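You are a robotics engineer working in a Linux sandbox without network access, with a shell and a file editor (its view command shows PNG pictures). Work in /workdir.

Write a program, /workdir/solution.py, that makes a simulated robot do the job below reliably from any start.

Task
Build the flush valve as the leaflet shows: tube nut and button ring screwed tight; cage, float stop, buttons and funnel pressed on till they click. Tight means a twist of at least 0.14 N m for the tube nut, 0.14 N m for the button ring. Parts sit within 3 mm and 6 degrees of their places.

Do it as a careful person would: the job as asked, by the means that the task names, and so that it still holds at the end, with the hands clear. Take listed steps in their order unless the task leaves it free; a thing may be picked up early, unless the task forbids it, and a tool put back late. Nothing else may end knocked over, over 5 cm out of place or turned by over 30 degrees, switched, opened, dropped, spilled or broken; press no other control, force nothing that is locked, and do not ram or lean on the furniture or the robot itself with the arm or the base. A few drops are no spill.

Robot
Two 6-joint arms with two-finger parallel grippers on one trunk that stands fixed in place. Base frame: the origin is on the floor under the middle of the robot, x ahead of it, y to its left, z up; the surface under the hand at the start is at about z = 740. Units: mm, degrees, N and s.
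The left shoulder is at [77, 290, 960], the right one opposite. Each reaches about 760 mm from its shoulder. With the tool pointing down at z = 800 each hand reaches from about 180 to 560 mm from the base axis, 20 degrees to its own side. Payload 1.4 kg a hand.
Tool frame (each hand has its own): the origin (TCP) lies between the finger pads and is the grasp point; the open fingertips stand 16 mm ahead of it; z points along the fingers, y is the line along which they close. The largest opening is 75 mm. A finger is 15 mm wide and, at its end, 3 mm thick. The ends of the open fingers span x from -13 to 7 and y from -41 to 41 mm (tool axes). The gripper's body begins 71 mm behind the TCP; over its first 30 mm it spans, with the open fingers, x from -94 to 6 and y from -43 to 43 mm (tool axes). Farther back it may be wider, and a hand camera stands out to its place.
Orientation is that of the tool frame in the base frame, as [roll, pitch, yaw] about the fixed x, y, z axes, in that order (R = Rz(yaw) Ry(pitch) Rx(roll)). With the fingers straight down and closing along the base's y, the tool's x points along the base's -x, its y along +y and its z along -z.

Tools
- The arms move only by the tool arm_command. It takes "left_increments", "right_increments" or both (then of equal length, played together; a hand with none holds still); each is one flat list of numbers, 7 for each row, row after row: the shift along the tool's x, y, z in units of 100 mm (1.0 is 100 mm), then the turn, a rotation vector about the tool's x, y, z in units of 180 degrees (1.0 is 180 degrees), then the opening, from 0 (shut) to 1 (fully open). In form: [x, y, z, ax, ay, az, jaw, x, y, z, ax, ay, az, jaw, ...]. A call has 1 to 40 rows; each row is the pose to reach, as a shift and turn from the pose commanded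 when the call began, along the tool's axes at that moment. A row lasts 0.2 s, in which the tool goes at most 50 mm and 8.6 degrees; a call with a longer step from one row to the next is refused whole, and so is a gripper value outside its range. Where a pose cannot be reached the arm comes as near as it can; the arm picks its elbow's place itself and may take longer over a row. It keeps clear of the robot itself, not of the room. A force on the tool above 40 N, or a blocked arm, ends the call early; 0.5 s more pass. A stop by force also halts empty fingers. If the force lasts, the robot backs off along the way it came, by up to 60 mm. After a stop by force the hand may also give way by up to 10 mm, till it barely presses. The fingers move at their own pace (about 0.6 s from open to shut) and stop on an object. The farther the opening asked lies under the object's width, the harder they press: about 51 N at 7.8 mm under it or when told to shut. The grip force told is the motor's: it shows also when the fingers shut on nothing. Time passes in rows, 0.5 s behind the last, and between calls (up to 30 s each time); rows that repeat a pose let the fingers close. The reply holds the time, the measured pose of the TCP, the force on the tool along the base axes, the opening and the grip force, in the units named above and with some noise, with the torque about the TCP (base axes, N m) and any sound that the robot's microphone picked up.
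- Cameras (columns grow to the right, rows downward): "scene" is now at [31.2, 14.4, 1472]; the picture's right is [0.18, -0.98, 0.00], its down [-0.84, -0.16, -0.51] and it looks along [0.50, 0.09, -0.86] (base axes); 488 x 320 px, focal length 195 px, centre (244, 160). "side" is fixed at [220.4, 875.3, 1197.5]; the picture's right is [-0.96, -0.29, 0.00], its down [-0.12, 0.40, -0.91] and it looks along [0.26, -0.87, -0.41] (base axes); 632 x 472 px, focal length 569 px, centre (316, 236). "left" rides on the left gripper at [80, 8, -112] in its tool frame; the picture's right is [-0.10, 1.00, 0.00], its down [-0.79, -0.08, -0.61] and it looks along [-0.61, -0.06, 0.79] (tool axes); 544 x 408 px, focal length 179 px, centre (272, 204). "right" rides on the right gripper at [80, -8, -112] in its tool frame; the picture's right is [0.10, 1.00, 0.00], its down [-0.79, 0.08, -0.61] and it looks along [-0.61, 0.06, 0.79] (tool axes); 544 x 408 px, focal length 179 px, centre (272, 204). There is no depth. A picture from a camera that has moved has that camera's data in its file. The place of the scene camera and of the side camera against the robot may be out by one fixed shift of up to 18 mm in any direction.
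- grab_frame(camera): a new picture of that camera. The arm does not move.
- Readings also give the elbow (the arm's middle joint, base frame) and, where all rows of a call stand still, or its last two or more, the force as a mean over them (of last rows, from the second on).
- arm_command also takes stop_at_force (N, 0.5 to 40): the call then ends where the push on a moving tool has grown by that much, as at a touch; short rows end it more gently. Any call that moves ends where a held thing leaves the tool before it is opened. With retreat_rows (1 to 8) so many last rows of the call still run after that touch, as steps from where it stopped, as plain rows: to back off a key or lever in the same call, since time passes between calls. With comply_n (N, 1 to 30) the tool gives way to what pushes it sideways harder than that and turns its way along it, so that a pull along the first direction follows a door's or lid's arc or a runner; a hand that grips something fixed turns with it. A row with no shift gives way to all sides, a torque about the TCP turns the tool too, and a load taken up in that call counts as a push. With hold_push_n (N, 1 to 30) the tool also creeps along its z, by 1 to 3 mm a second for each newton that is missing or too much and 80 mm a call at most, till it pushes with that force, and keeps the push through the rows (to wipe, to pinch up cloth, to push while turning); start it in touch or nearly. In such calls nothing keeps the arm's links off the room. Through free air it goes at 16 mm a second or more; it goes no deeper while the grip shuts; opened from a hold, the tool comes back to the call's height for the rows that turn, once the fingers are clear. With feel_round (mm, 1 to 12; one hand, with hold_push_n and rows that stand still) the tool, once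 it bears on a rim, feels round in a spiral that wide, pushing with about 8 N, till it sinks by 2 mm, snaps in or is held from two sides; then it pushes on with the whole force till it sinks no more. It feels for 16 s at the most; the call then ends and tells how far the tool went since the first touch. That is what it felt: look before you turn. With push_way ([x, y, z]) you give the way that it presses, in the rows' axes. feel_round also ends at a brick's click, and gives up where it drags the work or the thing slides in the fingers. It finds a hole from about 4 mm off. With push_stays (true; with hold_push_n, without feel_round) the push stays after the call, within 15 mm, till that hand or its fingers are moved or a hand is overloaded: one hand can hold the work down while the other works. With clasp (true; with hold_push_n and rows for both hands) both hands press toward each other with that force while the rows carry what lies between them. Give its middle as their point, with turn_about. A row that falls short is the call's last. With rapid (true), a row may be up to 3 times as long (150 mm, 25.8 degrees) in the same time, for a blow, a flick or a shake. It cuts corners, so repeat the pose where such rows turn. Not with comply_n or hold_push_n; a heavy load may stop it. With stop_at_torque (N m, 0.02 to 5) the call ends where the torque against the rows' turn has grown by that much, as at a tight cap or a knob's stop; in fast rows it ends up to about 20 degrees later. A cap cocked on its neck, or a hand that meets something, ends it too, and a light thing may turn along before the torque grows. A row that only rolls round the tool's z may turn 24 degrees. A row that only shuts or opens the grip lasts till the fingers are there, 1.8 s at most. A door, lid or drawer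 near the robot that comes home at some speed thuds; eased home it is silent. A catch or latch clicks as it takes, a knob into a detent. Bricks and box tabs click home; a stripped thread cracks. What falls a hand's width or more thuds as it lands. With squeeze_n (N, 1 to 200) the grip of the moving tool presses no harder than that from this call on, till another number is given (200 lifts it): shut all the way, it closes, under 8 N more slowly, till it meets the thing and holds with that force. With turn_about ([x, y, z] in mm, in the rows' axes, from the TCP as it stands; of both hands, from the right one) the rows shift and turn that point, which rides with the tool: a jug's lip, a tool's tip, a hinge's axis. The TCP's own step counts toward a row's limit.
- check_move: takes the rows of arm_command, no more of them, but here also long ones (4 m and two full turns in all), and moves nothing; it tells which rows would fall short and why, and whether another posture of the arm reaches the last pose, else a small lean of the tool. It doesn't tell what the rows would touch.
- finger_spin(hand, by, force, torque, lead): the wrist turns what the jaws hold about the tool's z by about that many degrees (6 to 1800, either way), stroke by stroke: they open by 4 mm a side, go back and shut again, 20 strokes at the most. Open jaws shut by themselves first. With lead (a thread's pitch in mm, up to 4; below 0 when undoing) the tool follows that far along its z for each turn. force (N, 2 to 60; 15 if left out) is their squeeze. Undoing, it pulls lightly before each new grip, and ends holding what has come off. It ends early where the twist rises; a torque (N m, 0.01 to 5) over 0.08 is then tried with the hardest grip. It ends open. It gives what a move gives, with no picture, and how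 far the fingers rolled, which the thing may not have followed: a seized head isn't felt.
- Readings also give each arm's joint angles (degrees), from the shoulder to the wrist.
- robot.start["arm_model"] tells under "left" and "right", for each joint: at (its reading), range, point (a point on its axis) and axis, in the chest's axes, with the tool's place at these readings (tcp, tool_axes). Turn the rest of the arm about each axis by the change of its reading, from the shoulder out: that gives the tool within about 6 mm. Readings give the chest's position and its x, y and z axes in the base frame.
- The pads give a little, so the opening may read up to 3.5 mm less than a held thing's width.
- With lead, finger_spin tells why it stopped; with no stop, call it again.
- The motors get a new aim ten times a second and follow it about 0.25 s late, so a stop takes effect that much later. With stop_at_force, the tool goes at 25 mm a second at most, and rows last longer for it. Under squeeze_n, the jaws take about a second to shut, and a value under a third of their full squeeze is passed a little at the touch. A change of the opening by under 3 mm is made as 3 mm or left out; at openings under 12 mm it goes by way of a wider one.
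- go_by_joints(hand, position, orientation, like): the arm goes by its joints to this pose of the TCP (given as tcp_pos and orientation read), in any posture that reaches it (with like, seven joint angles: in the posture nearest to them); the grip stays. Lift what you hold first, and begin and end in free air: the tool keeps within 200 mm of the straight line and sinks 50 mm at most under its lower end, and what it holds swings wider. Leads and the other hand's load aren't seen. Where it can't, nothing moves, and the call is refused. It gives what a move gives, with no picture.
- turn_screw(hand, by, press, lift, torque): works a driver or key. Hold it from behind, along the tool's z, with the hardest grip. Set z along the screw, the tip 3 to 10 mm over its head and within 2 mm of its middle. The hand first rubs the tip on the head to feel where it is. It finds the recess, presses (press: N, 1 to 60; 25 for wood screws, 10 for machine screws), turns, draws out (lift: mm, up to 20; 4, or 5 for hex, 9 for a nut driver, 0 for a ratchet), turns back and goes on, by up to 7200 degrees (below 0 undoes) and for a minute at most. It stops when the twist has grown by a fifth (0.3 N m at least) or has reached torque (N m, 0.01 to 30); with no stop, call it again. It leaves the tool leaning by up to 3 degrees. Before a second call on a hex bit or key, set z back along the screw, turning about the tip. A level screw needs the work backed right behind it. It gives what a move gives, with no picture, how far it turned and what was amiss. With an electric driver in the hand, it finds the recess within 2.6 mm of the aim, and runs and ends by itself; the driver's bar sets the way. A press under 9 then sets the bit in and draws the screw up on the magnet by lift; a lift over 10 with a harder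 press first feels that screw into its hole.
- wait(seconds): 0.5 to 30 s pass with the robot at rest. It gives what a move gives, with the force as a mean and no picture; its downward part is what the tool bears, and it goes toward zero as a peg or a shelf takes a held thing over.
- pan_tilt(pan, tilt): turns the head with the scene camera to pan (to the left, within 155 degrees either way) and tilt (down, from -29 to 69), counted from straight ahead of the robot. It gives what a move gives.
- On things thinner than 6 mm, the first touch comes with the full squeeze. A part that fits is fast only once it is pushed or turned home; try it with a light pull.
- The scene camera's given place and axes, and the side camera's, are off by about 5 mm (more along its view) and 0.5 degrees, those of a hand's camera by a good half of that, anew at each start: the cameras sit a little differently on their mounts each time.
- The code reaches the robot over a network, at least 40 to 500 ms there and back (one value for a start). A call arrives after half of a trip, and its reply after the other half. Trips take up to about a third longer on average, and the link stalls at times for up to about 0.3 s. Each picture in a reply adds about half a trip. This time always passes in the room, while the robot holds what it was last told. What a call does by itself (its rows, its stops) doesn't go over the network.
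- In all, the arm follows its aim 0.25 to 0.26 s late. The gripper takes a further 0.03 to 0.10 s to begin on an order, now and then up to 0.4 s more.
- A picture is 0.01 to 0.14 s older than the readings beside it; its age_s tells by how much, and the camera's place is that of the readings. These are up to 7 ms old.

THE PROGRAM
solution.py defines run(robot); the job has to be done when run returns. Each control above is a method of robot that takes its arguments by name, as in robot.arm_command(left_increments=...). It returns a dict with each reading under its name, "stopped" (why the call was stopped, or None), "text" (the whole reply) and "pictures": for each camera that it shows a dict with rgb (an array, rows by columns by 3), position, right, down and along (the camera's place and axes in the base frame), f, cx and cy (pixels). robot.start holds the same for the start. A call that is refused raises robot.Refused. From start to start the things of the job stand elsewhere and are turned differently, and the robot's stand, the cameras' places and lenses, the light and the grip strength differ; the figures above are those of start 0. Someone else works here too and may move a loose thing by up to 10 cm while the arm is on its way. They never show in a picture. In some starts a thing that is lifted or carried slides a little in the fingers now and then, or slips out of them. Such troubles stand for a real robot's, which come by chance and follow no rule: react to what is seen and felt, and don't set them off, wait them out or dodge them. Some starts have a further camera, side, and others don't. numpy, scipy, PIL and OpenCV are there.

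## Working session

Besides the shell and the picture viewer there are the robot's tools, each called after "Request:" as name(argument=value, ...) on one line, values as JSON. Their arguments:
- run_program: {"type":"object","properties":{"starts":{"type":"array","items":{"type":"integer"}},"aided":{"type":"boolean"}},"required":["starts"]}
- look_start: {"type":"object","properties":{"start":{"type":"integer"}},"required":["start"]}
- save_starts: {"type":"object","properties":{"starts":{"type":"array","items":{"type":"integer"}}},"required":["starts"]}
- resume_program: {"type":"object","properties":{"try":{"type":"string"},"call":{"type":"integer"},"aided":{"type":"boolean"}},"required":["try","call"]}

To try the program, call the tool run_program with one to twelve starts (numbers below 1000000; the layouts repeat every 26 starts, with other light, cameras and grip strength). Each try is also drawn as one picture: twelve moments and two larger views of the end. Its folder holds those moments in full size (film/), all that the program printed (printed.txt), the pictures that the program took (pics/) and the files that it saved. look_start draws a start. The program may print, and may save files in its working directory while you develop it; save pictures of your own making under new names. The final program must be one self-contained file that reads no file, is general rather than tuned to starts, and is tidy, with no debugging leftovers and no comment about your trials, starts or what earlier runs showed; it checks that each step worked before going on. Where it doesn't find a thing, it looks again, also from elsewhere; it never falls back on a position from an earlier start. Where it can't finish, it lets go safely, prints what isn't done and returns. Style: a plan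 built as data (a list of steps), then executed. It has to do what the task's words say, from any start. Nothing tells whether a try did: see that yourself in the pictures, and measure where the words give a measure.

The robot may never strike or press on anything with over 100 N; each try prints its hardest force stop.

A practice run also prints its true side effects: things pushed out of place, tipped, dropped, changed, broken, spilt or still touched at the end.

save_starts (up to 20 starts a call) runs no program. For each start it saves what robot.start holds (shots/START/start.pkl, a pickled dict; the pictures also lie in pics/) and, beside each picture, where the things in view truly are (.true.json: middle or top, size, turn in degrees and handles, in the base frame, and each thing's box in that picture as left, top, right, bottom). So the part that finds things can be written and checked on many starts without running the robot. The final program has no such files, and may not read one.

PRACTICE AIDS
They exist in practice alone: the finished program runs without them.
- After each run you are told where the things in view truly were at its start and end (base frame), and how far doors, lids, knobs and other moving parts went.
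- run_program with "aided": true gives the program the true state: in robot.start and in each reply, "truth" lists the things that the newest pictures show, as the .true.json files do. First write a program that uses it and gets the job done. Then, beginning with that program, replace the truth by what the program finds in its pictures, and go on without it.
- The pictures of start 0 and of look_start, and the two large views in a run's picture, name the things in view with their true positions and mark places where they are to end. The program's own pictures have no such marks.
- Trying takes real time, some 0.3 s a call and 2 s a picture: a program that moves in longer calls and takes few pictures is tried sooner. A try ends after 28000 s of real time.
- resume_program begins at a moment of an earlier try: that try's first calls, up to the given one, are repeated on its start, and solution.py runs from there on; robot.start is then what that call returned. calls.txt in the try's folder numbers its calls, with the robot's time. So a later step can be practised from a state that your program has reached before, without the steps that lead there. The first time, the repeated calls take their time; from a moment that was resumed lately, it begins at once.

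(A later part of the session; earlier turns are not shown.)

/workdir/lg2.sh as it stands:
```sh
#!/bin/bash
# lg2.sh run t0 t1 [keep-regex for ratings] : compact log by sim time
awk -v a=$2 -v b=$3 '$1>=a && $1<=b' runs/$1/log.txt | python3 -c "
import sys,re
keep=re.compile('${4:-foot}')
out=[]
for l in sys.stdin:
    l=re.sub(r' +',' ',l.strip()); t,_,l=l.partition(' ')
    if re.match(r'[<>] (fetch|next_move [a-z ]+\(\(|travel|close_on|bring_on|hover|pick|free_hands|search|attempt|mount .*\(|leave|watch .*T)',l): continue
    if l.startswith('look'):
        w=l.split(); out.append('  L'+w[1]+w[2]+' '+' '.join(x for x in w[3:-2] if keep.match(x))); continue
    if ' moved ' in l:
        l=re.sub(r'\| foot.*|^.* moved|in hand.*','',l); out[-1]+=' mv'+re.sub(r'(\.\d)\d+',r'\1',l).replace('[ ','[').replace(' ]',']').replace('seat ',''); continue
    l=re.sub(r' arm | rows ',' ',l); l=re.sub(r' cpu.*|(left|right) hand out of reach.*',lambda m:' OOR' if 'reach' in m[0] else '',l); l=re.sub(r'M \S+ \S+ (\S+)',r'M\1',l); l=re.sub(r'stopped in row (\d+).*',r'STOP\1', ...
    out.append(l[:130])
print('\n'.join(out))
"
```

```bash
cd /workdir && cat src/h_find.py
```

```text
# ---------------------------------------------------------------- finding things

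TABLE_HALF = np.array([357, 710.0])
TABLE_TOP = Solid(box((-357, 357), (-710, 710), (-1, 0)))
WALLS = Solid(box((365, 600), (-1000, 1000), (0, 900)), box((-600, 600), (-1100, -810), (0, 900)))
LEAFLET = Solid(Block([(x + t, y, z) for x, z in ((0, 0), (138, 263)) for y in (-210, 210) for t in (0, 4)]))
LEAFLET_ROOM = Solid(Block([(x, y, z) for x, z in ((-6, 0), (136, 272), (155, 272), (200, 0)) for y in (-222, 222)]))
UNSEEN = Solid(box((150, 900), (-800, 800), (-200, 6)))       # lifted to the height of the parts not yet found
LOOKOUTS = (290, 470, 30, 5), (450, 420, 0, 25), (300, 280, -10, 0), (470, 250, -25, 25), (440, 60, -10, 25), (300, 60, -30, 0)
SPOTS = np.mgrid[200:761:70, -630:631:70, TABLE:TABLE + 1].reshape(3, -1).T
CHANCE, SURE = 0.38, 1.2       # the score that a wrong pose may get; the evidence that settles where a part is


def overhead(picture):
    """The picture as a camera in the same place would take it if it looked straight down, at 4 mm a pixel."""
    eye = picture.stated[:3, 3]
    v, u = np.mgrid[:330, :560]
    ground = np.dstack([1400.0 - 4 * v, 1120.0 - 4 * u, 0 * u + TABLE])
    return Picture(dict(rgb=picture.sample(picture.rgb, picture.project(carry(inv(picture.stated), ground))),
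                        f=(eye[2] - TABLE) / 4, cx=(1122 - eye[1]) / 4, cy=(1402 - eye[0]) / 4, position=eye,
                        right=[0, -1, 0], down=[-1, 0, 0], along=[0, 0, -1]))


def locate(picture, camera, solid, colour, guesses, reach, screens=()):
    """Slides each guessed pose over the table by up to reach pixels; returns pairs of score and pose, best first."""
    found = []
    for T in guesses:
        edges = picture.edges(camera, solid, T, screens)
        if edges:
            (score, offset), = peaks(picture.scores(edges, colour, reach), 1)
            middle = carry(T, edges.points.mean(0))
            moved = picture.on_level(camera, picture.project(carry(inv(camera), middle)) + offset, middle[2])
            found.append((score * min(1, 0.3 + edges.seen), shift(*moved - middle) @ T))
    return sorted(found, key=lambda pair: -pair[0])


def find_furniture(picture):
    """The poses of the table and of the leaflet on it, and the worse of their scores."""
    top = overhead(picture)

    def best(solid, colour, guesses, reach, yaws):
        score, T = locate(top, top.stated, solid, colour, guesses, reach)[0]
        for _ in range(2):
            score, T = locate(top, top.stated, solid, colour, T @ turn('z', yaws), 8)[0]
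        return score, T

    guesses = shift(600, 0, TABLE) @ turn('z', np.arange(-60, 61, 2))
    score, table = best(TABLE_TOP, 'wood', guesses, 65, np.arange(-1, 1.1, 0.5))
    guesses = [table @ shift(x, y) @ turn('z', yaw) for x in (0, 150) for y in range(-450, 451, 150) for yaw in (-8, -3, 3, 8)]
    second, leaflet = best(LEAFLET, 'white', guesses, 35, np.arange(-4, 4.1))
    return table, leaflet, min(score, second)


def bare(picture, camera, screens):
    """Where in the picture the screens leave the nearer part of the table in sight."""
    width, height = picture.extent
    P = picture.on_level(camera, np.mgrid[1.5:width:4, 1.5:height:4].T, TABLE)
    points, eye = P.reshape(-1, 3), camera[:3, 3]
    free = norm(points - eye, axis=1) < 650
    for solid, T in screens:
        free[free] = ~solid.hides(carry(inv(T), points[free]), carry(inv(T), eye))
    return cv2.erode(np.kron(free.reshape(P.shape[:2]), np.ones((4, 4))).astype(np.uint8), np.ones((5, 5))) > 0


def patches(mask):
    """The pixels of each patch in a mask."""
    count, labels, stats, _ = cv2.connectedComponentsWithStats(
        cv2.morphologyEx(mask.astype(np.uint8), cv2.MORPH_CLOSE, np.ones((3, 3))))
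    return [np.argwhere(labels == k)[:, ::-1] for k in range(1, count) if 15 < stats[k, cv2.CC_STAT_AREA] < 25000]


def sightings(picture, camera, name, patch, screens):
    """The poses, for each way of resting, in which a part may explain a patch of its colour."""
    solid = SHAPES[name]

    def silhouette(T):
        return cv2.convexHull(picture.project(carry(inv(camera) @ T, solid.extremes)).astype(np.float32))

    def slide(T, yaws, reach):
        middle = shift(*carry(T, solid.middle))
        guesses = [S for S in middle @ turn('z', yaws) @ inv(middle) @ T if 0.12 < area / cv2.contourArea(silhouette(S)) < 3]
        return locate(picture, camera, solid, COLOUR[name], guesses, reach, screens)

    area = cv2.contourArea(cv2.convexHull(patch.astype(np.int32)))
    for rest in rests(name):
        spot = picture.on_level(camera, patch.mean(0), carry(rest, solid.middle)[2])
        reach = int(0.7 * solid.radius * picture.focal / norm(spot - camera[:3, 3])) + 4
        turned = name in KEYED or lying(rest)
        found = slide(shift(*spot[:2]) @ rest, np.arange(0, 360, 15) if turned else [0], reach)[:2]
        if turned and found:
            found += slide(found[0][1], [180], reach)
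            found = [pair for _, T in found for pair in slide(T, np.arange(-8, 9, 4), 3 + reach // 8)[:1]]
        yield from (T for score, T in found if score > CHANCE)


@dataclass
class Sight:
    """A picture of the table, the camera's pose, and the solids that hide some of it."""
    picture: Picture
    camera: np.ndarray
    screens: list

    def evidence(self, name, T):
        """How much this picture speaks for a part's being at T, or against it."""
        edges = self.picture.edges(self.camera, SHAPES[name], T, self.screens)
        if not edges:
            return 0.0
        score = self.picture.scores(edges, COLOUR[name], 3).max() * (1 if tilt(T) < 20 else 0.92)
        return (score - CHANCE) * edges.seen ** 2 * min(300 / norm((T - self.camera)[:3, 3]), 1.6)


@dataclass
class Lead:
    """A pose that a part may have, and the evidence for it."""
    name: str
    pose: np.ndarray
    weight: float = 0.0

    def weigh(self, sights):
        for sight in sights:
            if self.weight > -0.6:
                self.weight += sight.evidence(self.name, self.pose)
        return self


def alike(name, A, B):
    """Whether two poses of a part may be two sightings of the same."""
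    axis, middle = 0 if name in KEYED else 2, SHAPES[name].middle
    agree = A[:3, axis] @ B[:3, axis]
    return norm(carry(A, middle) - carry(B, middle)) < 45 and (abs(agree) if name in REVERSIBLE else agree) > 0.8


def overlap(name, T, other, S):
    return clearance(SHAPES[name], T[None], [(SHAPES[other], S)])[0] < 0 or (
        norm(carry(T, SHAPES[name].middle)[:2] - carry(S, SHAPES[other].middle)[:2]) < 25)


class Finder(Scene):
    """Finds the parts, and notices when one is no longer where it was."""

    def __init__(self, robot):
        super().__init__(robot)
        self.trust = dict.fromkeys(SHAPES, 0.0)     # how much speaks for each part's being where it is believed to be
        self.album, self.leads = [], []             # the pictures of the search that is under way, and what they suggest
        self.covered = np.zeros(len(SPOTS))         # how well each spot on the table has been searched
        self.unproven = set()                       # knobs that may rest the other way round than believed
        self.viewpoint = np.zeros(3)

    def bottom(self, name):
        """The lowest of the parts that are put together with this one."""
        while self.belief.parent[name] in SHAPES:
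            name = self.belief.parent[name]
        return name

    def family(self, name):
        return [other for other in self.parts() if self.bottom(other) == self.bottom(name)]

    def loose(self, name):
        return name not in self.belief or self.family(name) == [name] and not self.root(name)

    def unsure(self):
        return [name for name in SHAPES if self.trust[name] < SURE and self.loose(name)]

    def lose(self, name):
        """Stops trusting where a part is; the search for it begins there."""
        self.covered = norm(SPOTS[:, :2] - self.belief[name][:2, 3], axis=1) / 100
        self.trust[name] = 0.0

    def dropped(self, name):
        self.lose(name)
        self.belief.forget(name)
        self.unproven |= {name} & set(KNOBS)

    def inside_table(self, points):
        """How far inside the table's edges each point (x, y) is."""
        return (TABLE_HALF - abs((points - self.table[:2, 3]) @ self.table[:2, :2])).min(-1)

    def settle(self, name):
        """Takes in that a part rests on the table."""
        belief = self.belief
        rest = min(rests(name), key=lambda R: abs(tilt(R) - tilt(belief[name])))
        if lying(rest):
            belief.pin(name, lambda T: T[2, 2:] - rest[2, 2:], [0.002, 0.1])
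        else:
            belief.pin(name, lambda T: T[2, [0, 1, 3]] - rest[2, [0, 1, 3]], [0.001, 0.001, 0.1])

    def look(self, hand, *doubts):
        """Loose parts that new viewpoints should show and don't come into doubt."""
        rating, eye = super().look(hand, *doubts), self.belief[hand + ' camera'][:3, 3]
        if norm(eye - self.viewpoint) > 60:
            self.viewpoint = eye
            for name, (edges, share) in rating.items():
                if self.loose(name) and edges.seen > 0.8 and edges.size > 15:
                    self.trust[name] = min(self.trust[name] + share - FAIR, SURE + 1)
        return rating

    def discover(self, picture, hand, names):
        """Searches a picture for these parts, and puts each where all pictures together speak most for it."""
        belief = self.belief
        self.study(picture, hand)
        camera = belief[hand + ' camera']
        placed = {name: belief[name] for name in self.parts() if name not in names}
        sight = Sight(picture, camera, self.arm_solids(hand, self.arms.joints(hand))[:2] + self.other_arm(hand)
                      + [(LEAFLET, self.leaflet)] + [(SHAPES[name], T) for name, T in placed.items()])
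        free, X = bare(picture, camera, sight.screens), carry(inv(camera), SPOTS)
        pixels = picture.project(X)
        self.covered += picture.inside(pixels, 15) * picture.sample(np.float32(free), pixels) * (250 / norm(X, axis=1)) ** 2
        self.album = [sight] + self.album[:15]
        new = [Lead(name, belief[name]) for name in names if name in belief]
        new += [Lead(name, T) for name in names for patch in patches((picture.tint(COLOUR[name]) > 0.5) & free)
                if self.inside_table(picture.on_level(camera, patch.mean(0), TABLE + 10)[:2]) > -25
                for T in sightings(picture, camera, name, patch, sight.screens)]
        self.leads = ([lead.weigh([sight]) for lead in self.leads if lead.name in names and lead.weight > 0]
                      + [lead.weigh(self.album) for lead in new])
        self.leads.sort(key=lambda lead: -lead.weight)
        chosen = {}
        for lead in self.leads:
            name, T = lead.name, lead.pose
            if lead.weight > 0.1 and not any(overlap(name, T, other, S) for other, S in placed.items() if other != name):
                if name not in chosen:
                    chosen[name], placed[name], self.trust[name] = lead, T, lead.weight
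                elif not alike(name, T, placed[name]):
                    self.trust[name] = min(self.trust[name], 4 * (chosen[name].weight - lead.weight))
        for name in names:
            if name in belief and name in chosen and not alike(name, belief[name], placed[name]):
                belief.forget(name)
            if name in chosen and name not in belief:
                belief.put(name, hand + ' camera', inv(camera) @ placed[name], spread(10, 6))
                belief.attach(name, None)
                self.settle(name)
                self.unproven |= {name} & set(KNOBS) if lying(placed[name]) else set()
            self.trust[name] *= name in chosen
        self.study(picture, hand)

    def furnish(self, unseen=()):
        """Sets the fixed obstacles, with a lid over the table as high as the tallest of the unseen parts."""
        heights = [np.ptp(SHAPES[name].corners, axis=0)[[1, 2]].max() + 24 * (not self.loose(name)) for name in unseen]
        self.fixtures = [(UNSEEN, shift(z=TABLE + height)) for height in sorted(heights)[-1:]]
        if self.table is not None:
            self.fixtures += [(WALLS, self.table), (LEAFLET_ROOM, self.leaflet)]

    def survey(self):
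        """Finds the furniture with the head's camera, and takes pictures all over the table with the hands' cameras."""
        self.furnish(SHAPES)
        for hand in SIDE:
            self.park(hand)
        views, tour = [], []
        for pan, down_by in ((0, 58), (12, 52), (-12, 52)):
            self.robot.pan_tilt(pan=pan, tilt=down_by)
            picture = self.frame('scene')
            views.append((*find_furniture(picture), picture))
            if views[-1][2] > 0.5:
                break
        self.table, self.leaflet, _, overview = max(views, key=lambda view: view[2])
        self.furnish(SHAPES)
        for hand, side in SIDE.items():
            for x, y, heading, lean in LOOKOUTS:
                with suppress(NoWay):
                    self.travel(hand, shift(x, y * side, 940) @ down(heading * side, lean))
                    tour.append((hand, self.shoot(hand), self.arms.joints(hand)))
            self.park(hand)
        self.chart(tour, overview)

    def chart(self, tour, overview):
        """Goes through the pictures twice: the bright parts first serve to calibrate the cameras, then all are sought."""
        belief, now = self.belief, dict(self.belief.joints)
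        for names in ([name for name in SHAPES if COLOUR[name] in HUES], SHAPES):
            self.album, self.leads, self.trust = [], [], dict.fromkeys(SHAPES, 0.0)
            for hand, picture, joints in tour:
                belief.read(hand, joints)
                self.calibrate(hand, picture)
                self.discover(picture, hand, [name for name in self.unsure() if name in names])
                belief.read(hand, now[hand])
            belief.put('head', None, overview.stated, spread(14, 1.2))
            solids = {name: (SHAPES[name], COLOUR[name]) for name in self.parts()}
            overview.stated = align(belief, overview, 'head', solids, lambda *_: [])[0]['head']
            self.table, self.leaflet, _ = find_furniture(overview)

    def approach(self, point, merit, distances, but=()):
        """Takes either hand to where it sees a point; returns that hand, or None."""
        for hand in sorted(SIDE, key=lambda hand: norm(point[:2] - shoulder(hand)[:2])):
            for crowded in (True, False):
                if not self.busy(hand) and self.go_and_see(hand, point, merit, distances=distances, but=but):
                    return hand
                if crowded and norm((self.belief[OTHER[hand]][:3, 3] - point)[:2]) < 250:
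                    self.park(OTHER[hand])
        return None

    def overlook(self, point, radius, but):
        """Takes a hand to a view from above, and from a side picked by chance, of all within a radius of the point."""
        side, near = unit(self.random.normal(size=2)), max(160, 4.5 * radius)
        return self.approach(point, lambda way: 0.7 * way[:, :2] @ side - 2 * abs(way[:, 2] - 0.8),
                             near + np.array([0, 50, 110, 180]), but)

    def relocate(self):
        """Finds the valve again after it has been moved."""
        family = self.family('foot')
        self.furnish(family)
        for _ in range(6):
            hand = self.overlook(carry(self.belief['foot'], [0, 0, 50]), 65, family)
            if hand and self.sees(hand, 'foot', 60, range(0, 360, 20)):
                self.trust['foot'] = 2 * SURE
                break
        self.furnish()

    def search(self, *needed):
        """Looks at the parts in doubt from new sides, and over the table for the missing, till all are known."""
        belief, visits = self.belief, dict.fromkeys(SHAPES, 0)
        if self.trust['foot'] < SURE and not self.loose('foot'):
            self.relocate()
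        for _ in range(40):
            unsure = self.unsure()
            wanted = [name for name in unsure if name in needed or visits[name] < 8 or name == 'foot']
            if not wanted:
                break
            self.furnish(unsure)
            name = min(wanted, key=lambda name: visits[name] + 2.5 * (name not in belief))
            visits[name] += 1
            if name in belief and (visits[name] == 1 or self.trust[name] > 0 and visits[name] % 4):
                hand = self.overlook(carry(belief[name], SHAPES[name].middle), SHAPES[name].radius, unsure)
            else:
                spot = SPOTS[(self.covered + 99 * (self.inside_table(SPOTS[:, :2]) < 0)).argmin()]
                self.covered += 0.7 * (norm(SPOTS - spot, axis=1) < 80)
                hand = self.overlook(spot, 50, unsure)
            if hand:
                self.discover(self.shoot(hand), hand, unsure)
            if visits[name] > 5 and self.trust[name] > SURE / 2:
                self.trust[name] = SURE
        self.album, self.leads = [], []
        self.furnish()
        missing = [name for name in ('foot', *needed) if self.trust[name] < SURE / 4 and name in self.unsure()]
        if missing:
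            raise Trouble('cannot find the ' + ' and the '.join(missing))

    def hollowness(self, name, top):
        """How much one end of a knob looks like the one with the bore, or None if it can't be seen."""
        profile, belief = SHAPES[name].pieces[0].profile, self.belief
        bore, (radius, height) = profile[1, 0], profile.max(0)
        outward = belief[name][:3, 2] * (1 if top else -1)
        hand = self.approach(carry(belief[name], [0, 0, height * top]), lambda way: 3 * (way @ outward).clip(None, 0.85),
                             (130, 160, 200), [name])
        if hand and self.sees(hand, name):
            picture, M = self.shoot(hand), inv(belief[hand + ' camera']) @ belief[name]
            if unit(-M[:3, 3]) @ M[:3, 2] * (1 if top else -1) > 0.4:
                a = np.linspace(0, 2 * np.pi, 24, endpoint=False)
                inner, outer = (picture.sample(picture.rgb, picture.project(carry(
                    M, np.c_[r * np.cos(a), r * np.sin(a), 0 * a + height * top]))) for r in (0.45 * bore, (bore + radius) / 2))
                face = np.median(outer, axis=0)
                return np.median(norm(inner - face, axis=1)) / (norm(face) + 30)
        return None

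    def check_ends(self, name):
        """Looks from close by which way round a knob rests; it stays unproven till that was seen with it standing."""
        belief, votes = self.belief, 0.0
        up = belief[name][2, 2]
        for sign in (1, -1):
            value = self.hollowness(name, sign > 0) if sign * up > -0.5 and abs(votes) < 0.2 else None
            votes += 0 if value is None else sign * (0.3 - value)
        if votes < 0:
            middle = shift(*SHAPES[name].middle)
            belief.local[name] = belief[name] @ middle @ turn('x', 180) @ inv(middle)
        if votes and not lying(belief[name]):
            self.unproven.discard(name)

    def likeness(self, rating, name):
        """How well a picture bears out a part and its family."""
        return mean_share([rating[other] for other in self.family(name) if other in rating])

    def sees(self, hand, name, mm=30, yaws=(0, -15, 15, -30, 30)):
        """Whether a new picture shows the part within about so many mm and such turns; the belief follows it."""
        picture, belief, base = self.shoot(hand), self.belief, self.bottom(name)
        best = self.likeness(self.study(picture, hand, (base, spread([4, 4, 0.1], [0.1, 0.1, 6]))), name), belief.copy()
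        if best[0] > (FAIR if mm <= 30 else 0.6):
            return True
        before, turned = belief.copy(), base in KEYED or lying(belief[base])
        for yaw in yaws if turned else (0,):
            belief.become(before.copy())
            middle = shift(*carry(belief[base], SHAPES[base].middle))
            belief.local[base] = middle @ turn('z', yaw) @ inv(middle) @ belief[base]
            belief.loosen(base, spread([mm, mm, 0.1], [0.1, 0.1, 8]))
            best = max(best, (self.likeness(self.study(picture, hand), name), belief.copy()), key=lambda pair: pair[0])
        belief.become(best[1] if best[0] > 0.55 else before)
        return best[0] > 0.55
```

```bash
cd /workdir && ./lg2.sh 030_start69 1245 1325 'siat|foot' | cut -c1-200 | head -90; grep -E "FOUND" runs/030_start6*/log.txt | sed 's/runs.030_start//; s/.log.txt:/ /' | cut -c1-140
```

```text
#853 l 1 {sq: 35} 437.3 75.2 767.5 F -2 2 1 M-0.03 jaw 28.9 33.9
#854 l 4 437.1 75.4 797.1 F 1 0 -1 M0.03 jaw 28.9 34.5
  Ll#856 foot:62 siat:81 mv [-1.8 -2. 0.2] 
> park right
#857 r 23 197.8 -448.3 1000.4 F 2 -2 1 M0.03 jaw 52.2 0.1
#858 l 10 337.9 39.3 903.8 F 4 -5 3 M0.03 jaw 44.0 0.0 INJECTED: the held thing left the tool heard: thud
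PRINT Trouble: INJECTED: the held thing left the tool
#859 l 1 {sq: 35} 335.9 38.9 901.1 F -0 1 0 M0.03 jaw 0.0 0.1
#860 l 1 {sq: 2.5} 336.0 38.8 901.1 F -1 1 0 M-0.02 jaw 0.0 0.0
#861 l 3 336.0 38.8 901.1 F -1 1 0 M-0.01 jaw 0.0 0.0
#862 l 1 {sq: 200} 335.9 38.9 901.1 F -2 2 -0 M-0.01 jaw 38.1 0.1
#863 l 4 335.5 39.7 924.4 F 0 0 -1 M0.01 jaw 38.1 0.0
> look_on_base side float (left) (0,81.89)
  Ll#865 foot:47 siat:0 mv [0. -0. -0.] off [0. 0. 0.] tilt [0. -0.] 
  Ll#865 foot:44 siat:0 mv [0. -0.1 -0.] off [0. 0. 81.8] tilt [0. -0.] 
< look_on_base False
#866 l 18 431.6 98.2 810.9 F 1 0 0 M-0.01 jaw 38.1 0.2
> look_on_base side float (left) (0,81.89)
  Ll#867 foot:70 mv [0.4 -0.1 0.] off [0. 0. 0.] tilt [0. -0.] 
  Ll#867 foot:70 mv [0.4 -0.1 0.] off [0. 0. 81.8] tilt [0. -0.] 
< look_on_base True
> mount side float
> regrip side float
> park right
> seize left side float G(h17 l-5) -105.00 200
#868 l 1 {sq: 200} 431.5 98.3 810.8 F 0 0 1 M-0.02 jaw 38.1 0.1
#869 l 21 328.5 37.3 880.8 F 0 0 0 M0.00 jaw 38.1 0.1
#870 l 4 335.4 36.1 852.4 F 1 -2 1 M0.03 jaw 38.1 0.0
  Ll#872 foot:77 siat:0 mv [0.1 -0. 0.] off [0. -0. 0.] tilt [0. -0.] 
#873 l 3 338.5 35.7 848.3 F 1 -0 1 M0.00 jaw 38.1 0.0
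#874 l 4 337.7 36.9 823.0 F -1 -0 1 M0.03 jaw 38.1 0.0
  Ll#876 foot:75 siat:0 mv [0. 0. -0.] off [0. 0. 0.] tilt [0. -0.] 
#877 l 1 {sq: 200} 337.4 37.4 822.6 F 0 -1 1 M-0.01 jaw 7.0 58.5
PRINT Trouble: the fingers missed the side float
#878 l 1 {sq: 35} 337.4 37.4 822.6 F -2 2 1 M0.02 jaw 7.4 35.8
#879 l 3 337.4 37.4 822.9 F -0 -0 -1 M0.06 jaw 7.4 35.6
#880 l 1 {sq: 200} 337.6 37.1 822.9 F 0 -1 -0 M0.04 jaw 38.5 0.1
#881 l 4 337.7 38.5 857.7 F -0 0 1 M0.04 jaw 38.5 0.0
> lose foot
> park left
#882 l 3 338.2 39.4 887.7 F -1 -0 -3 M-0.04 jaw 38.5 0.0
#883 l 22 190.5 441.3 1000.5 F 1 0 1 M0.01 jaw 38.5 0.1
> park right
> relocate
#884 l 12 354.2 297.4 941.9 F -2 0 -0 M-0.01 jaw 38.5 0.1
  Ll#885 foot:67 mv [0. -0. 0.] off [0. 0. 0.] tilt [0. -0.] 
> mount side float
> regrip side float
> park right
> seize left side float G(h17 l0) -90.00 200
#886 l 1 {sq: 200} 354.2 297.4 941.9 F -2 1 -0 M0.00 jaw 38.5 0.1
#887 l 19 328.8 37.8 863.5 F -1 1 1 M0.00 jaw 38.5 0.2
#888 l 3 334.1 36.6 852.8 F -1 0 1 M0.00 jaw 38.5 0.1
  Ll#890 foot:62 siat:0 mv [0. -0.1 -0.] off [0. 0. 0.] tilt [0. -0.] 
#891 l 3 337.0 35.3 844.1 F 4 -6 1 M-0.06 jaw 38.5 0.0
#892 l 4 336.5 36.3 821.2 F 1 -0 1 M0.03 jaw 38.5 0.1
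  Ll#894 foot:65 mv [-0. 0. -0.] off [-0. 0. 0.] tilt [0. -0.] 
#895 l 1 {sq: 200} 337.2 36.8 821.0 F 1 -1 1 M0.01 jaw 7.0 58.6
PRINT Trouble: the fingers missed the side float
#896 l 1 {sq: 35} 336.7 36.3 821.1 F -0 1 1 M0.03 jaw 7.0 36.4
#897 l 3 336.7 36.5 821.3 F -0 0 -1 M0.03 jaw 7.0 35.8
#898 l 1 {sq: 200} 336.7 36.5 821.3 F -0 0 -0 M0.01 jaw 38.1 0.1
#899 l 4 337.2 37.6 856.8 F 0 -0 -1 M-0.01 jaw 38.1 0.1
> lose foot
> park left
62   89.0 FOUND tube T(653,-138,740;yaw -13 tilt 0) trust 1.7 TRUE ([654.0, -149.0, 807.0], 0)
62   89.0 FOUND nut T(623,64,740;yaw -0 tilt 0) trust 1.3 TRUE ([627.0, 52.0, 747.0], 0)
62   89.0 FOUND seal T(375,458,740;yaw -1 tilt 0) trust 2.4 TRUE ([385.0, 448.0, 747.0], 0)
62  121.2 FOUND cage T(395,61,769;yaw 125 tilt 90) trust 1.6 TRUE ([442.0, 78.0, 769.0], 90)
62  172.1 FOUND cage T(361,14,769;yaw -78 tilt 90) trust 1.6 TRUE ([414.0, 14.0, 769.0], 90)
62  271.5 FOUND foot T(394,116,740;yaw 65 tilt 0) trust 1.2 TRUE ([404.0, 116.0, 790.0], 0)
62  368.7 FOUND nut T(595,148,740;yaw 3 tilt 0) trust 1.3 TRUE ([601.0, 138.0, 747.0], 0)
62  776.3 FOUND piston T(449,278,762;yaw 94 tilt 100) trust 1.5 TRUE ([449.0, 237.0, 756.0], 100)
62 1112.7 FOUND float stop T(620,156,740;yaw 1 tilt 0) trust 2.5 TRUE ([626.0, 146.0, 748.0], 180)
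62 1149.6 FOUND float stop T(453,273,740;yaw -0 tilt 0) trust 1.4 TRUE ([461.0, 262.0, 748.0], 0)
62 1299.8 FOUND button ring T(528,-312,740;yaw -5 tilt 0) trust 1.4 TRUE ([459.0, -456.0, 778.0], 0)
62 1439.9 FOUND small button T(555,-37,747;yaw 24 tilt 90) trust 1.2 TRUE ([557.0, -37.0, 747.0], 90)
63  104.6 FOUND ring float T(456,562,740;yaw -4 tilt 0) trust 1.5 TRUE ([467.0, 559.0, 755.0], 0)
63  157.2 FOUND large button T(299,-91,750;yaw -116 tilt 90) trust 1.2 TRUE ([294.0, -88.0, 750.0], 90)
63  229.7 FOUND tube T(416,-102,874;yaw -174 tilt 180) trust 1.7 TRUE ([421.0, -103.0, 807.0], 0)
63  722.6 FOUND seal T(390,75,757;yaw 22 tilt 145) trust 1.2 TRUE ([386.0, 67.0, 755.0], 21)
63  761.2 FOUND seal T(389,75,757;yaw 23 tilt 145) trust 1.3 TRUE ([386.0, 67.0, 755.0], 21)
63  817.4 FOUND seal T(389,76,757;yaw 24 tilt 145) trust 1.2 TRUE ([386.0, 67.0, 755.0], 21)
63  850.5 FOUND seal T(389,77,757;yaw 24 tilt 145) trust 1.4 TRUE ([386.0, 67.0, 755.0], 21)
63  891.6 FOUND seal T(389,76,757;yaw 24 tilt 145) trust 1.9 TRUE ([386.0, 67.0, 755.0], 21)
63  938.6 FOUND seal T(368,69,757;yaw 16 tilt 145) trust 1.2 TRUE ([386.0, 68.0, 755.0], 21)
64   90.4 FOUND piston T(364,601,740;yaw 0 tilt 0) trust 1.4 TRUE ([343.0, 610.0, 774.0], 0)
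64   90.4 FOUND cage T(246,224,769;yaw 96 tilt 90) trust 1.4 TRUE ([283.0, 233.0, 768.0], 90)
64  156.5 FOUND small button T(359,40,747;yaw -90 tilt 90) trust 1.2 TRUE ([356.0, 48.0, 747.0], 90)
64  291.0 FOUND foot T(307,-38,740;yaw -94 tilt 0) trust 1.2 TRUE ([300.0, -37.0, 790.0], 0)
64  340.8 FOUND nut T(420,176,740;yaw 4 tilt 0) trust 1.6 TRUE ([404.0, 193.0, 747.0], 0)
64  550.9 FOUND tube T(662,12,753;yaw -55 tilt 90) trust 1.2 TRUE ([400.0, 120.0, 761.0], 97)
65  159.2 FOUND tube T(605,-28,753;yaw -53 tilt 90) trust 1.9 TRUE ([555.0, -78.0, 753.0], 90)
65  691.2 FOUND seal T(444,107,740;yaw -0 tilt 0) trust 1.5 TRUE ([446.0, 102.0, 747.0], 0)
65  847.5 FOUND ring float T(626,284,740;yaw -6 tilt 0) trust 1.3 TRUE ([629.0, 277.0, 755.0], 0)
65 1084.7 FOUND side float T(553,135,740;yaw -1 tilt 0) trust 1.3 TRUE ([555.0, 130.0, 754.0], 0)
65 1246.1 FOUND cover T(540,-220,740;yaw -122 tilt 0) trust 1.4 TRUE ([525.0, -247.0, 755.0], 0)
65 1809.9 FOUND large button T(406,167,750;yaw 21 tilt 90) trust 1.2 TRUE ([403.0, 171.0, 750.0], 90)
65 1993.8 FOUND funnel T(507,-5,766;yaw 176 tilt 180) trust 1.8 TRUE ([418.0, -138.0, 788.0], 0)
67  110.2 FOUND seal T(301,-82,740;yaw 0 tilt 0) trust 1.8 TRUE ([303.0, -86.0, 747.0], 0)
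67  153.9 FOUND side float T(473,62,740;yaw 1 tilt 0) trust 2.2 TRUE ([367.0, 78.0, 784.0], 0)
67  230.9 FOUND tube T(258,236,753;yaw -137 tilt 90) trust 1.6 TRUE ([528.0, -228.0, 807.0], 0)
67  369.3 FOUND ring float T(363,250,740;yaw 0 tilt 0) trust 1.5 TRUE ([346.0, 204.0, 755.0], 0)
67  612.6 FOUND nut T(590,-27,740;yaw -0 tilt 0) trust 1.2 TRUE ([373.0, -269.0, 747.0], 0)
67  755.8 FOUND nut T(595,-185,740;yaw 3 tilt 0) trust 1.2 TRUE ([373.0, -269.0, 747.0], 0)
68   79.9 FOUND cover T(683,-372,740;yaw -75 tilt 0) trust 1.3 TRUE ([695.0, -396.0, 755.0], 0)
68  166.9 FOUND foot T(520,-51,740;yaw -73 tilt 0) trust 1.2 TRUE ([528.0, -59.0, 790.0], 0)
68  297.7 FOUND nut T(468,-118,740;yaw 1 tilt 0) trust 1.4 TRUE ([474.0, -117.0, 747.0], 0)
68  749.0 FOUND piston T(444,43,762;yaw 165 tilt 100) trust 1.3 TRUE ([483.0, 42.0, 756.0], 100)
68  991.7 FOUND cage T(553,170,769;yaw 117 tilt 90) trust 1.6 TRUE ([606.0, 185.0, 769.0], 90)
68 1238.7 FOUND float stop T(428,320,740;yaw -0 tilt 0) trust 1.3 TRUE ([435.0, 318.0, 748.0], 0)
68 1417.8 FOUND button ring T(502,-184,740;yaw 5 tilt 0) trust 1.6 TRUE ([505.0, -188.0, 747.0], 0)
68 1793.6 FOUND small button T(446,-385,747;yaw 134 tilt 90) trust 1.2 TRUE ([455.0, -381.0, 747.0], 90)
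69   90.6 FOUND large button T(537,-389,740;yaw 0 tilt 0) trust 1.2 TRUE ([633.0, -6.0, 749.0], 0)
69  176.2 FOUND tube T(588,-437,753;yaw 110 tilt 90) trust 1.2 TRUE ([648.0, -411.0, 753.0], 90)
69  306.6 FOUND large button T(640,-12,740;yaw 2 tilt 0) trust 1.2 TRUE ([633.0, -6.0, 749.0], 0)
69  807.4 FOUND cage T(565,-145,769;yaw -104 tilt 90) trust 1.7 TRUE ([510.0, -132.0, 769.0], 90)
69  846.5 FOUND seal T(328,-162,740;yaw -0 tilt 0) trust 2.0 TRUE ([322.0, -161.0, 747.0], 0)
69 1022.4 FOUND ring float T(419,141,762;yaw -52 tilt 90) trust 1.4 TRUE ([401.0, 133.0, 762.0], 90)
69 1619.2 FOUND cover T(546,75,740;yaw -18 tilt 0) trust 1.6 TRUE ([563.0, 69.0, 755.0], 0)
69 2135.5 FOUND large button T(413,-39,740;yaw -0 tilt 0) trust 1.2 TRUE ([406.0, -36.0, 749.0], 180)
69 2208.6 FOUND large button T(320,-65,750;yaw -136 tilt 90) trust 1.2 TRUE ([305.0, -57.0, 750.0], 86)
69 2354.3 FOUND funnel T(457,-329,740;yaw 1 tilt 0) trust 1.9 TRUE ([453.0, -324.0, 753.0], 0)
```

```bash
cd /workdir && ./lg2.sh 030_start67 385 530 'nuut|foot|tube' | cut -c1-200 | head -150
```

```text
#206 r 2 372.8 -274.7 757.9 F 1 -1 0 M-0.02 jaw 54.1 0.1
  Lr#207 nuut:74 mv [-0.1 -0. 0.] 
#208 r 1 {sq: 35} 371.9 -273.8 758.1 F 1 -1 1 M0.03 jaw 41.1 31.4
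#209 r 4 371.5 -274.2 786.9 F 0 -0 -1 M0.00 jaw 41.1 31.2
  Lr#211 nuut:79 mv [-0.9 1. 0.6] 
> park left
#212 l 11 208.4 444.7 1000.8 F -3 -2 -3 M-0.07 jaw 33.8 0.1
#213 r 36 315.1 106.5 919.9 F 1 -1 -0 M0.02 jaw 41.1 31.3
#214 l 15 404.0 274.9 892.3 F 2 2 0 M0.01 jaw 33.8 0.1
< watch (left)
  Lr#216 foot:65 tube:36 nuut:73 mv [-0.4 -0. -1.1] off [2.2 4.8 136.6] tilt [-0.1 -1.8] 
  Ll#217 foot:59 tube:87 nuut:69 mv [0. 0.3 -0.3] off [2.3 4.7 136.2] tilt [-0.3 -1.2] 
#218 r 5 319.1 109.2 904.6 F -0 -3 0 M0.02 jaw 41.1 31.9
  Lr#220 foot:72 tube:47 nuut:77 mv [-1.5 0.7 -0.1] off [3.6 -0.0 121.2] tilt [-0.7 -0.1] 
  Ll#221 foot:60 tube:90 nuut:68 mv [-0.1 0. -0.4] off [3.5 0.0 120.9] tilt [-0.3 -0.2] 
#222 r 2 320.5 105.5 902.0 F -0 2 -0 M0.02 jaw 41.1 31.5
  Lr#224 foot:70 tube:47 nuut:76 mv [-0.1 -0.1 -0.1] off [-0.1 1.0 118.0] tilt [0.3 -0.] 
  Ll#225 foot:61 tube:80 nuut:79 mv [0. -0. -0.2] off [-0.1 1.0 117.9] tilt [0.5 -0.] 
#226 r 2 321.5 106.6 903.5 F 1 4 -1 M0.03 jaw 41.1 31.0
  Lr#228 foot:72 tube:36 nuut:72 mv [0.2 -0.1 0.] off [-0.4 -0.5 119.3] tilt [0.1 0.2] 
  Ll#229 foot:61 tube:76 nuut:75 mv [-0. 0. -0.1] off [-0.4 -0.5 119.2] tilt [0.2 0.2] 
#230 r 8 321.0 106.4 893.2 F -0 1 0 M0.00 jaw 41.1 31.1
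  Lr#232 foot:74 tube:81 nuut:93 mv [0.4 -0.3 0.1] off [-0.6 -0.0 109.2] tilt [0.6 0.9] 
  Ll#233 foot:59 tube:80 nuut:87 mv [-0.1 0.1 -0.1] off [-0.5 0.0 109.1] tilt [0.4 0.6] 
#234 r 7 321.1 106.2 886.6 F -0 1 1 M-0.04 jaw 41.1 31.2
  Lr#236 foot:72 tube:80 nuut:94 mv [-0.4 0.1 -0.] off [-0.5 0.4 102.4] tilt [0.2 0.2] 
  Ll#237 foot:58 tube:79 nuut:87 mv [-0.1 0.1 -0.1] off [-0.5 0.5 102.3] tilt [0.2 0.1] 
#238 r 14 344.0 115.8 869.4 F -3 -4 16 M-0.02 jaw 41.1 32.5
  Lr#242 foot:57 tube:0 nuut:46 mv [2.1 -0.5 4.4] 
  Ll#243 foot:27 tube:0 nuut:86 mv [-3.7 1.2 -3.] 
#244 r 11 333.9 112.2 845.3 F -3 -5 16 M-0.05 jaw 41.1 32.7  OOR
> park left
#245 l 15 208.8 445.1 1002.8 F -0 -0 -1 M-0.04 jaw 33.8 0.1
  Lr#247 foot:29 tube:34 nuut:44 mv [0.9 -0.4 9.3] 
#248 r 11 334.2 112.1 844.4 F -2 -1 16 M-0.01 jaw 41.1 32.0  OOR
PRINT Trouble: the right hand falls short of the seat
#249 r 1 {sq: 35} 334.1 112.0 844.1 F -3 -1 15 M-0.07 jaw 41.1 32.2
#250 r 5 330.8 110.6 843.5 F -4 1 10 M-0.07 jaw 41.1 32.1
> put_aside right
> put_down right T(445,-185,761;yaw 135 tilt 90)
#251 r 4 335.1 95.3 853.7 F 0 1 -2 M0.01 jaw 41.1 31.9
#252 r 35 459.1 -193.6 774.0 F -2 5 24 M0.07 jaw 40.8 30.2
  Lr#254 nuut:32 mv [2.6 -0.4 4.6] 
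  Lr#255 nuut:33 mv [-0.1 -0.1 0.1] 
#256 r 4 441.1 -193.9 759.5 F 0 1 20 M-0.02 jaw 40.8 29.9
#257 r 6 440.4 -193.0 758.8 F 1 1 24 M-0.05 jaw 40.8 29.4
#258 r 3 441.0 -194.0 757.2 F -3 2 27 M0.04 jaw 40.8 29.7
#259 r 1 {sq: 200} 436.2 -191.4 748.9 F -5 3 25 M0.17 jaw 49.4 0.0
#260 r 4 436.9 -190.5 751.8 F 4 2 11 M0.08 jaw 50.2 2.1
  Lr#261 nuut:45 mv [1.6 -0.8 -0.] 
< put_down None
< put_aside None
> mount nut
< next_move (left,G(h9.5 l-35),-180.00,None,True)
> seize left nut G(h9.5 l-35) -180.00
> park right
#262 r 4 417.9 -194.9 757.0 F 7 4 2 M-0.04 jaw 50.2 2.4
#263 r 16 218.2 -461.4 973.6 F 0 0 -1 M-0.02 jaw 49.9 0.2
#264 l 1 {sq: 200} 209.2 445.6 1003.3 F -1 -1 -0 M0.00 jaw 53.8 0.1
#265 l 24 435.9 -194.9 815.3 F -1 2 -0 M-0.06 jaw 53.8 0.0
  Ll#266 nuut:0 mv [-0. -0. -0.] 
  Ll#266 nuut:0 mv [-0. -0. -0.] 
  Ll#266 nuut:0 mv [-0. -0. -0.] 
  Ll#266 nuut:0 mv [-0. -0. -0.] 
  Ll#266 nuut:0 mv [-0. -0. -0.] 
  Ll#266 nuut:0 mv [-0. -0. -0.] 
  Ll#267 nuut:0 mv [-0. -0. -0.] 
  Ll#267 nuut:0 mv [-0. -0. -0.] 
  Ll#267 nuut:0 mv [-0. -0. -0.] 
  Ll#267 nuut:0 mv [-0. -0. -0.] 
  Ll#267 nuut:0 mv [-0. -0. -0.] 
  Ll#267 nuut:0 mv [-0. -0. -0.] 
> lose nut
PRINT Trouble: the nut is not where it was
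> park left
#268 l 24 207.7 445.2 1001.1 F 1 -0 0 M0.05 jaw 53.8 0.0
> park right
#269 r 16 484.4 -238.8 764.0 F -7 -16 22 M-0.05 jaw 47.3 0.0
  Lr#271 nuut:41 mv [0.4 0. -0.] 
  Lr#271 nuut:43 mv [0. 0.1 -0.] 
unsure nut:0.3
#272 r 6 476.3 -224.3 767.8 F -1 -6 4 M0.00 jaw 49.4 0.0
#273 r 19 520.3 -201.2 764.1 F 1 -1 0 M0.02 jaw 49.9 0.1 STOP15
PRINT Trouble: STOP15
> park left
> park right
#274 r 2 519.9 -200.8 773.1 F -1 0 -2 M-0.04 jaw 49.9 0.1
#275 r 15 200.6 -454.7 992.9 F 1 -1 0 M0.01 jaw 49.9 0.1 heard: thud
#276 r 16 352.1 -118.2 814.1 F -2 0 1 M-0.07 jaw 49.9 0.2
  Lr#278 foot:0 nuut:0 mv [0. -0. -0.] 
  Lr#278 foot:0 nuut:42 mv [4.4 -2. 0.] 
unsure nut:0.0
```

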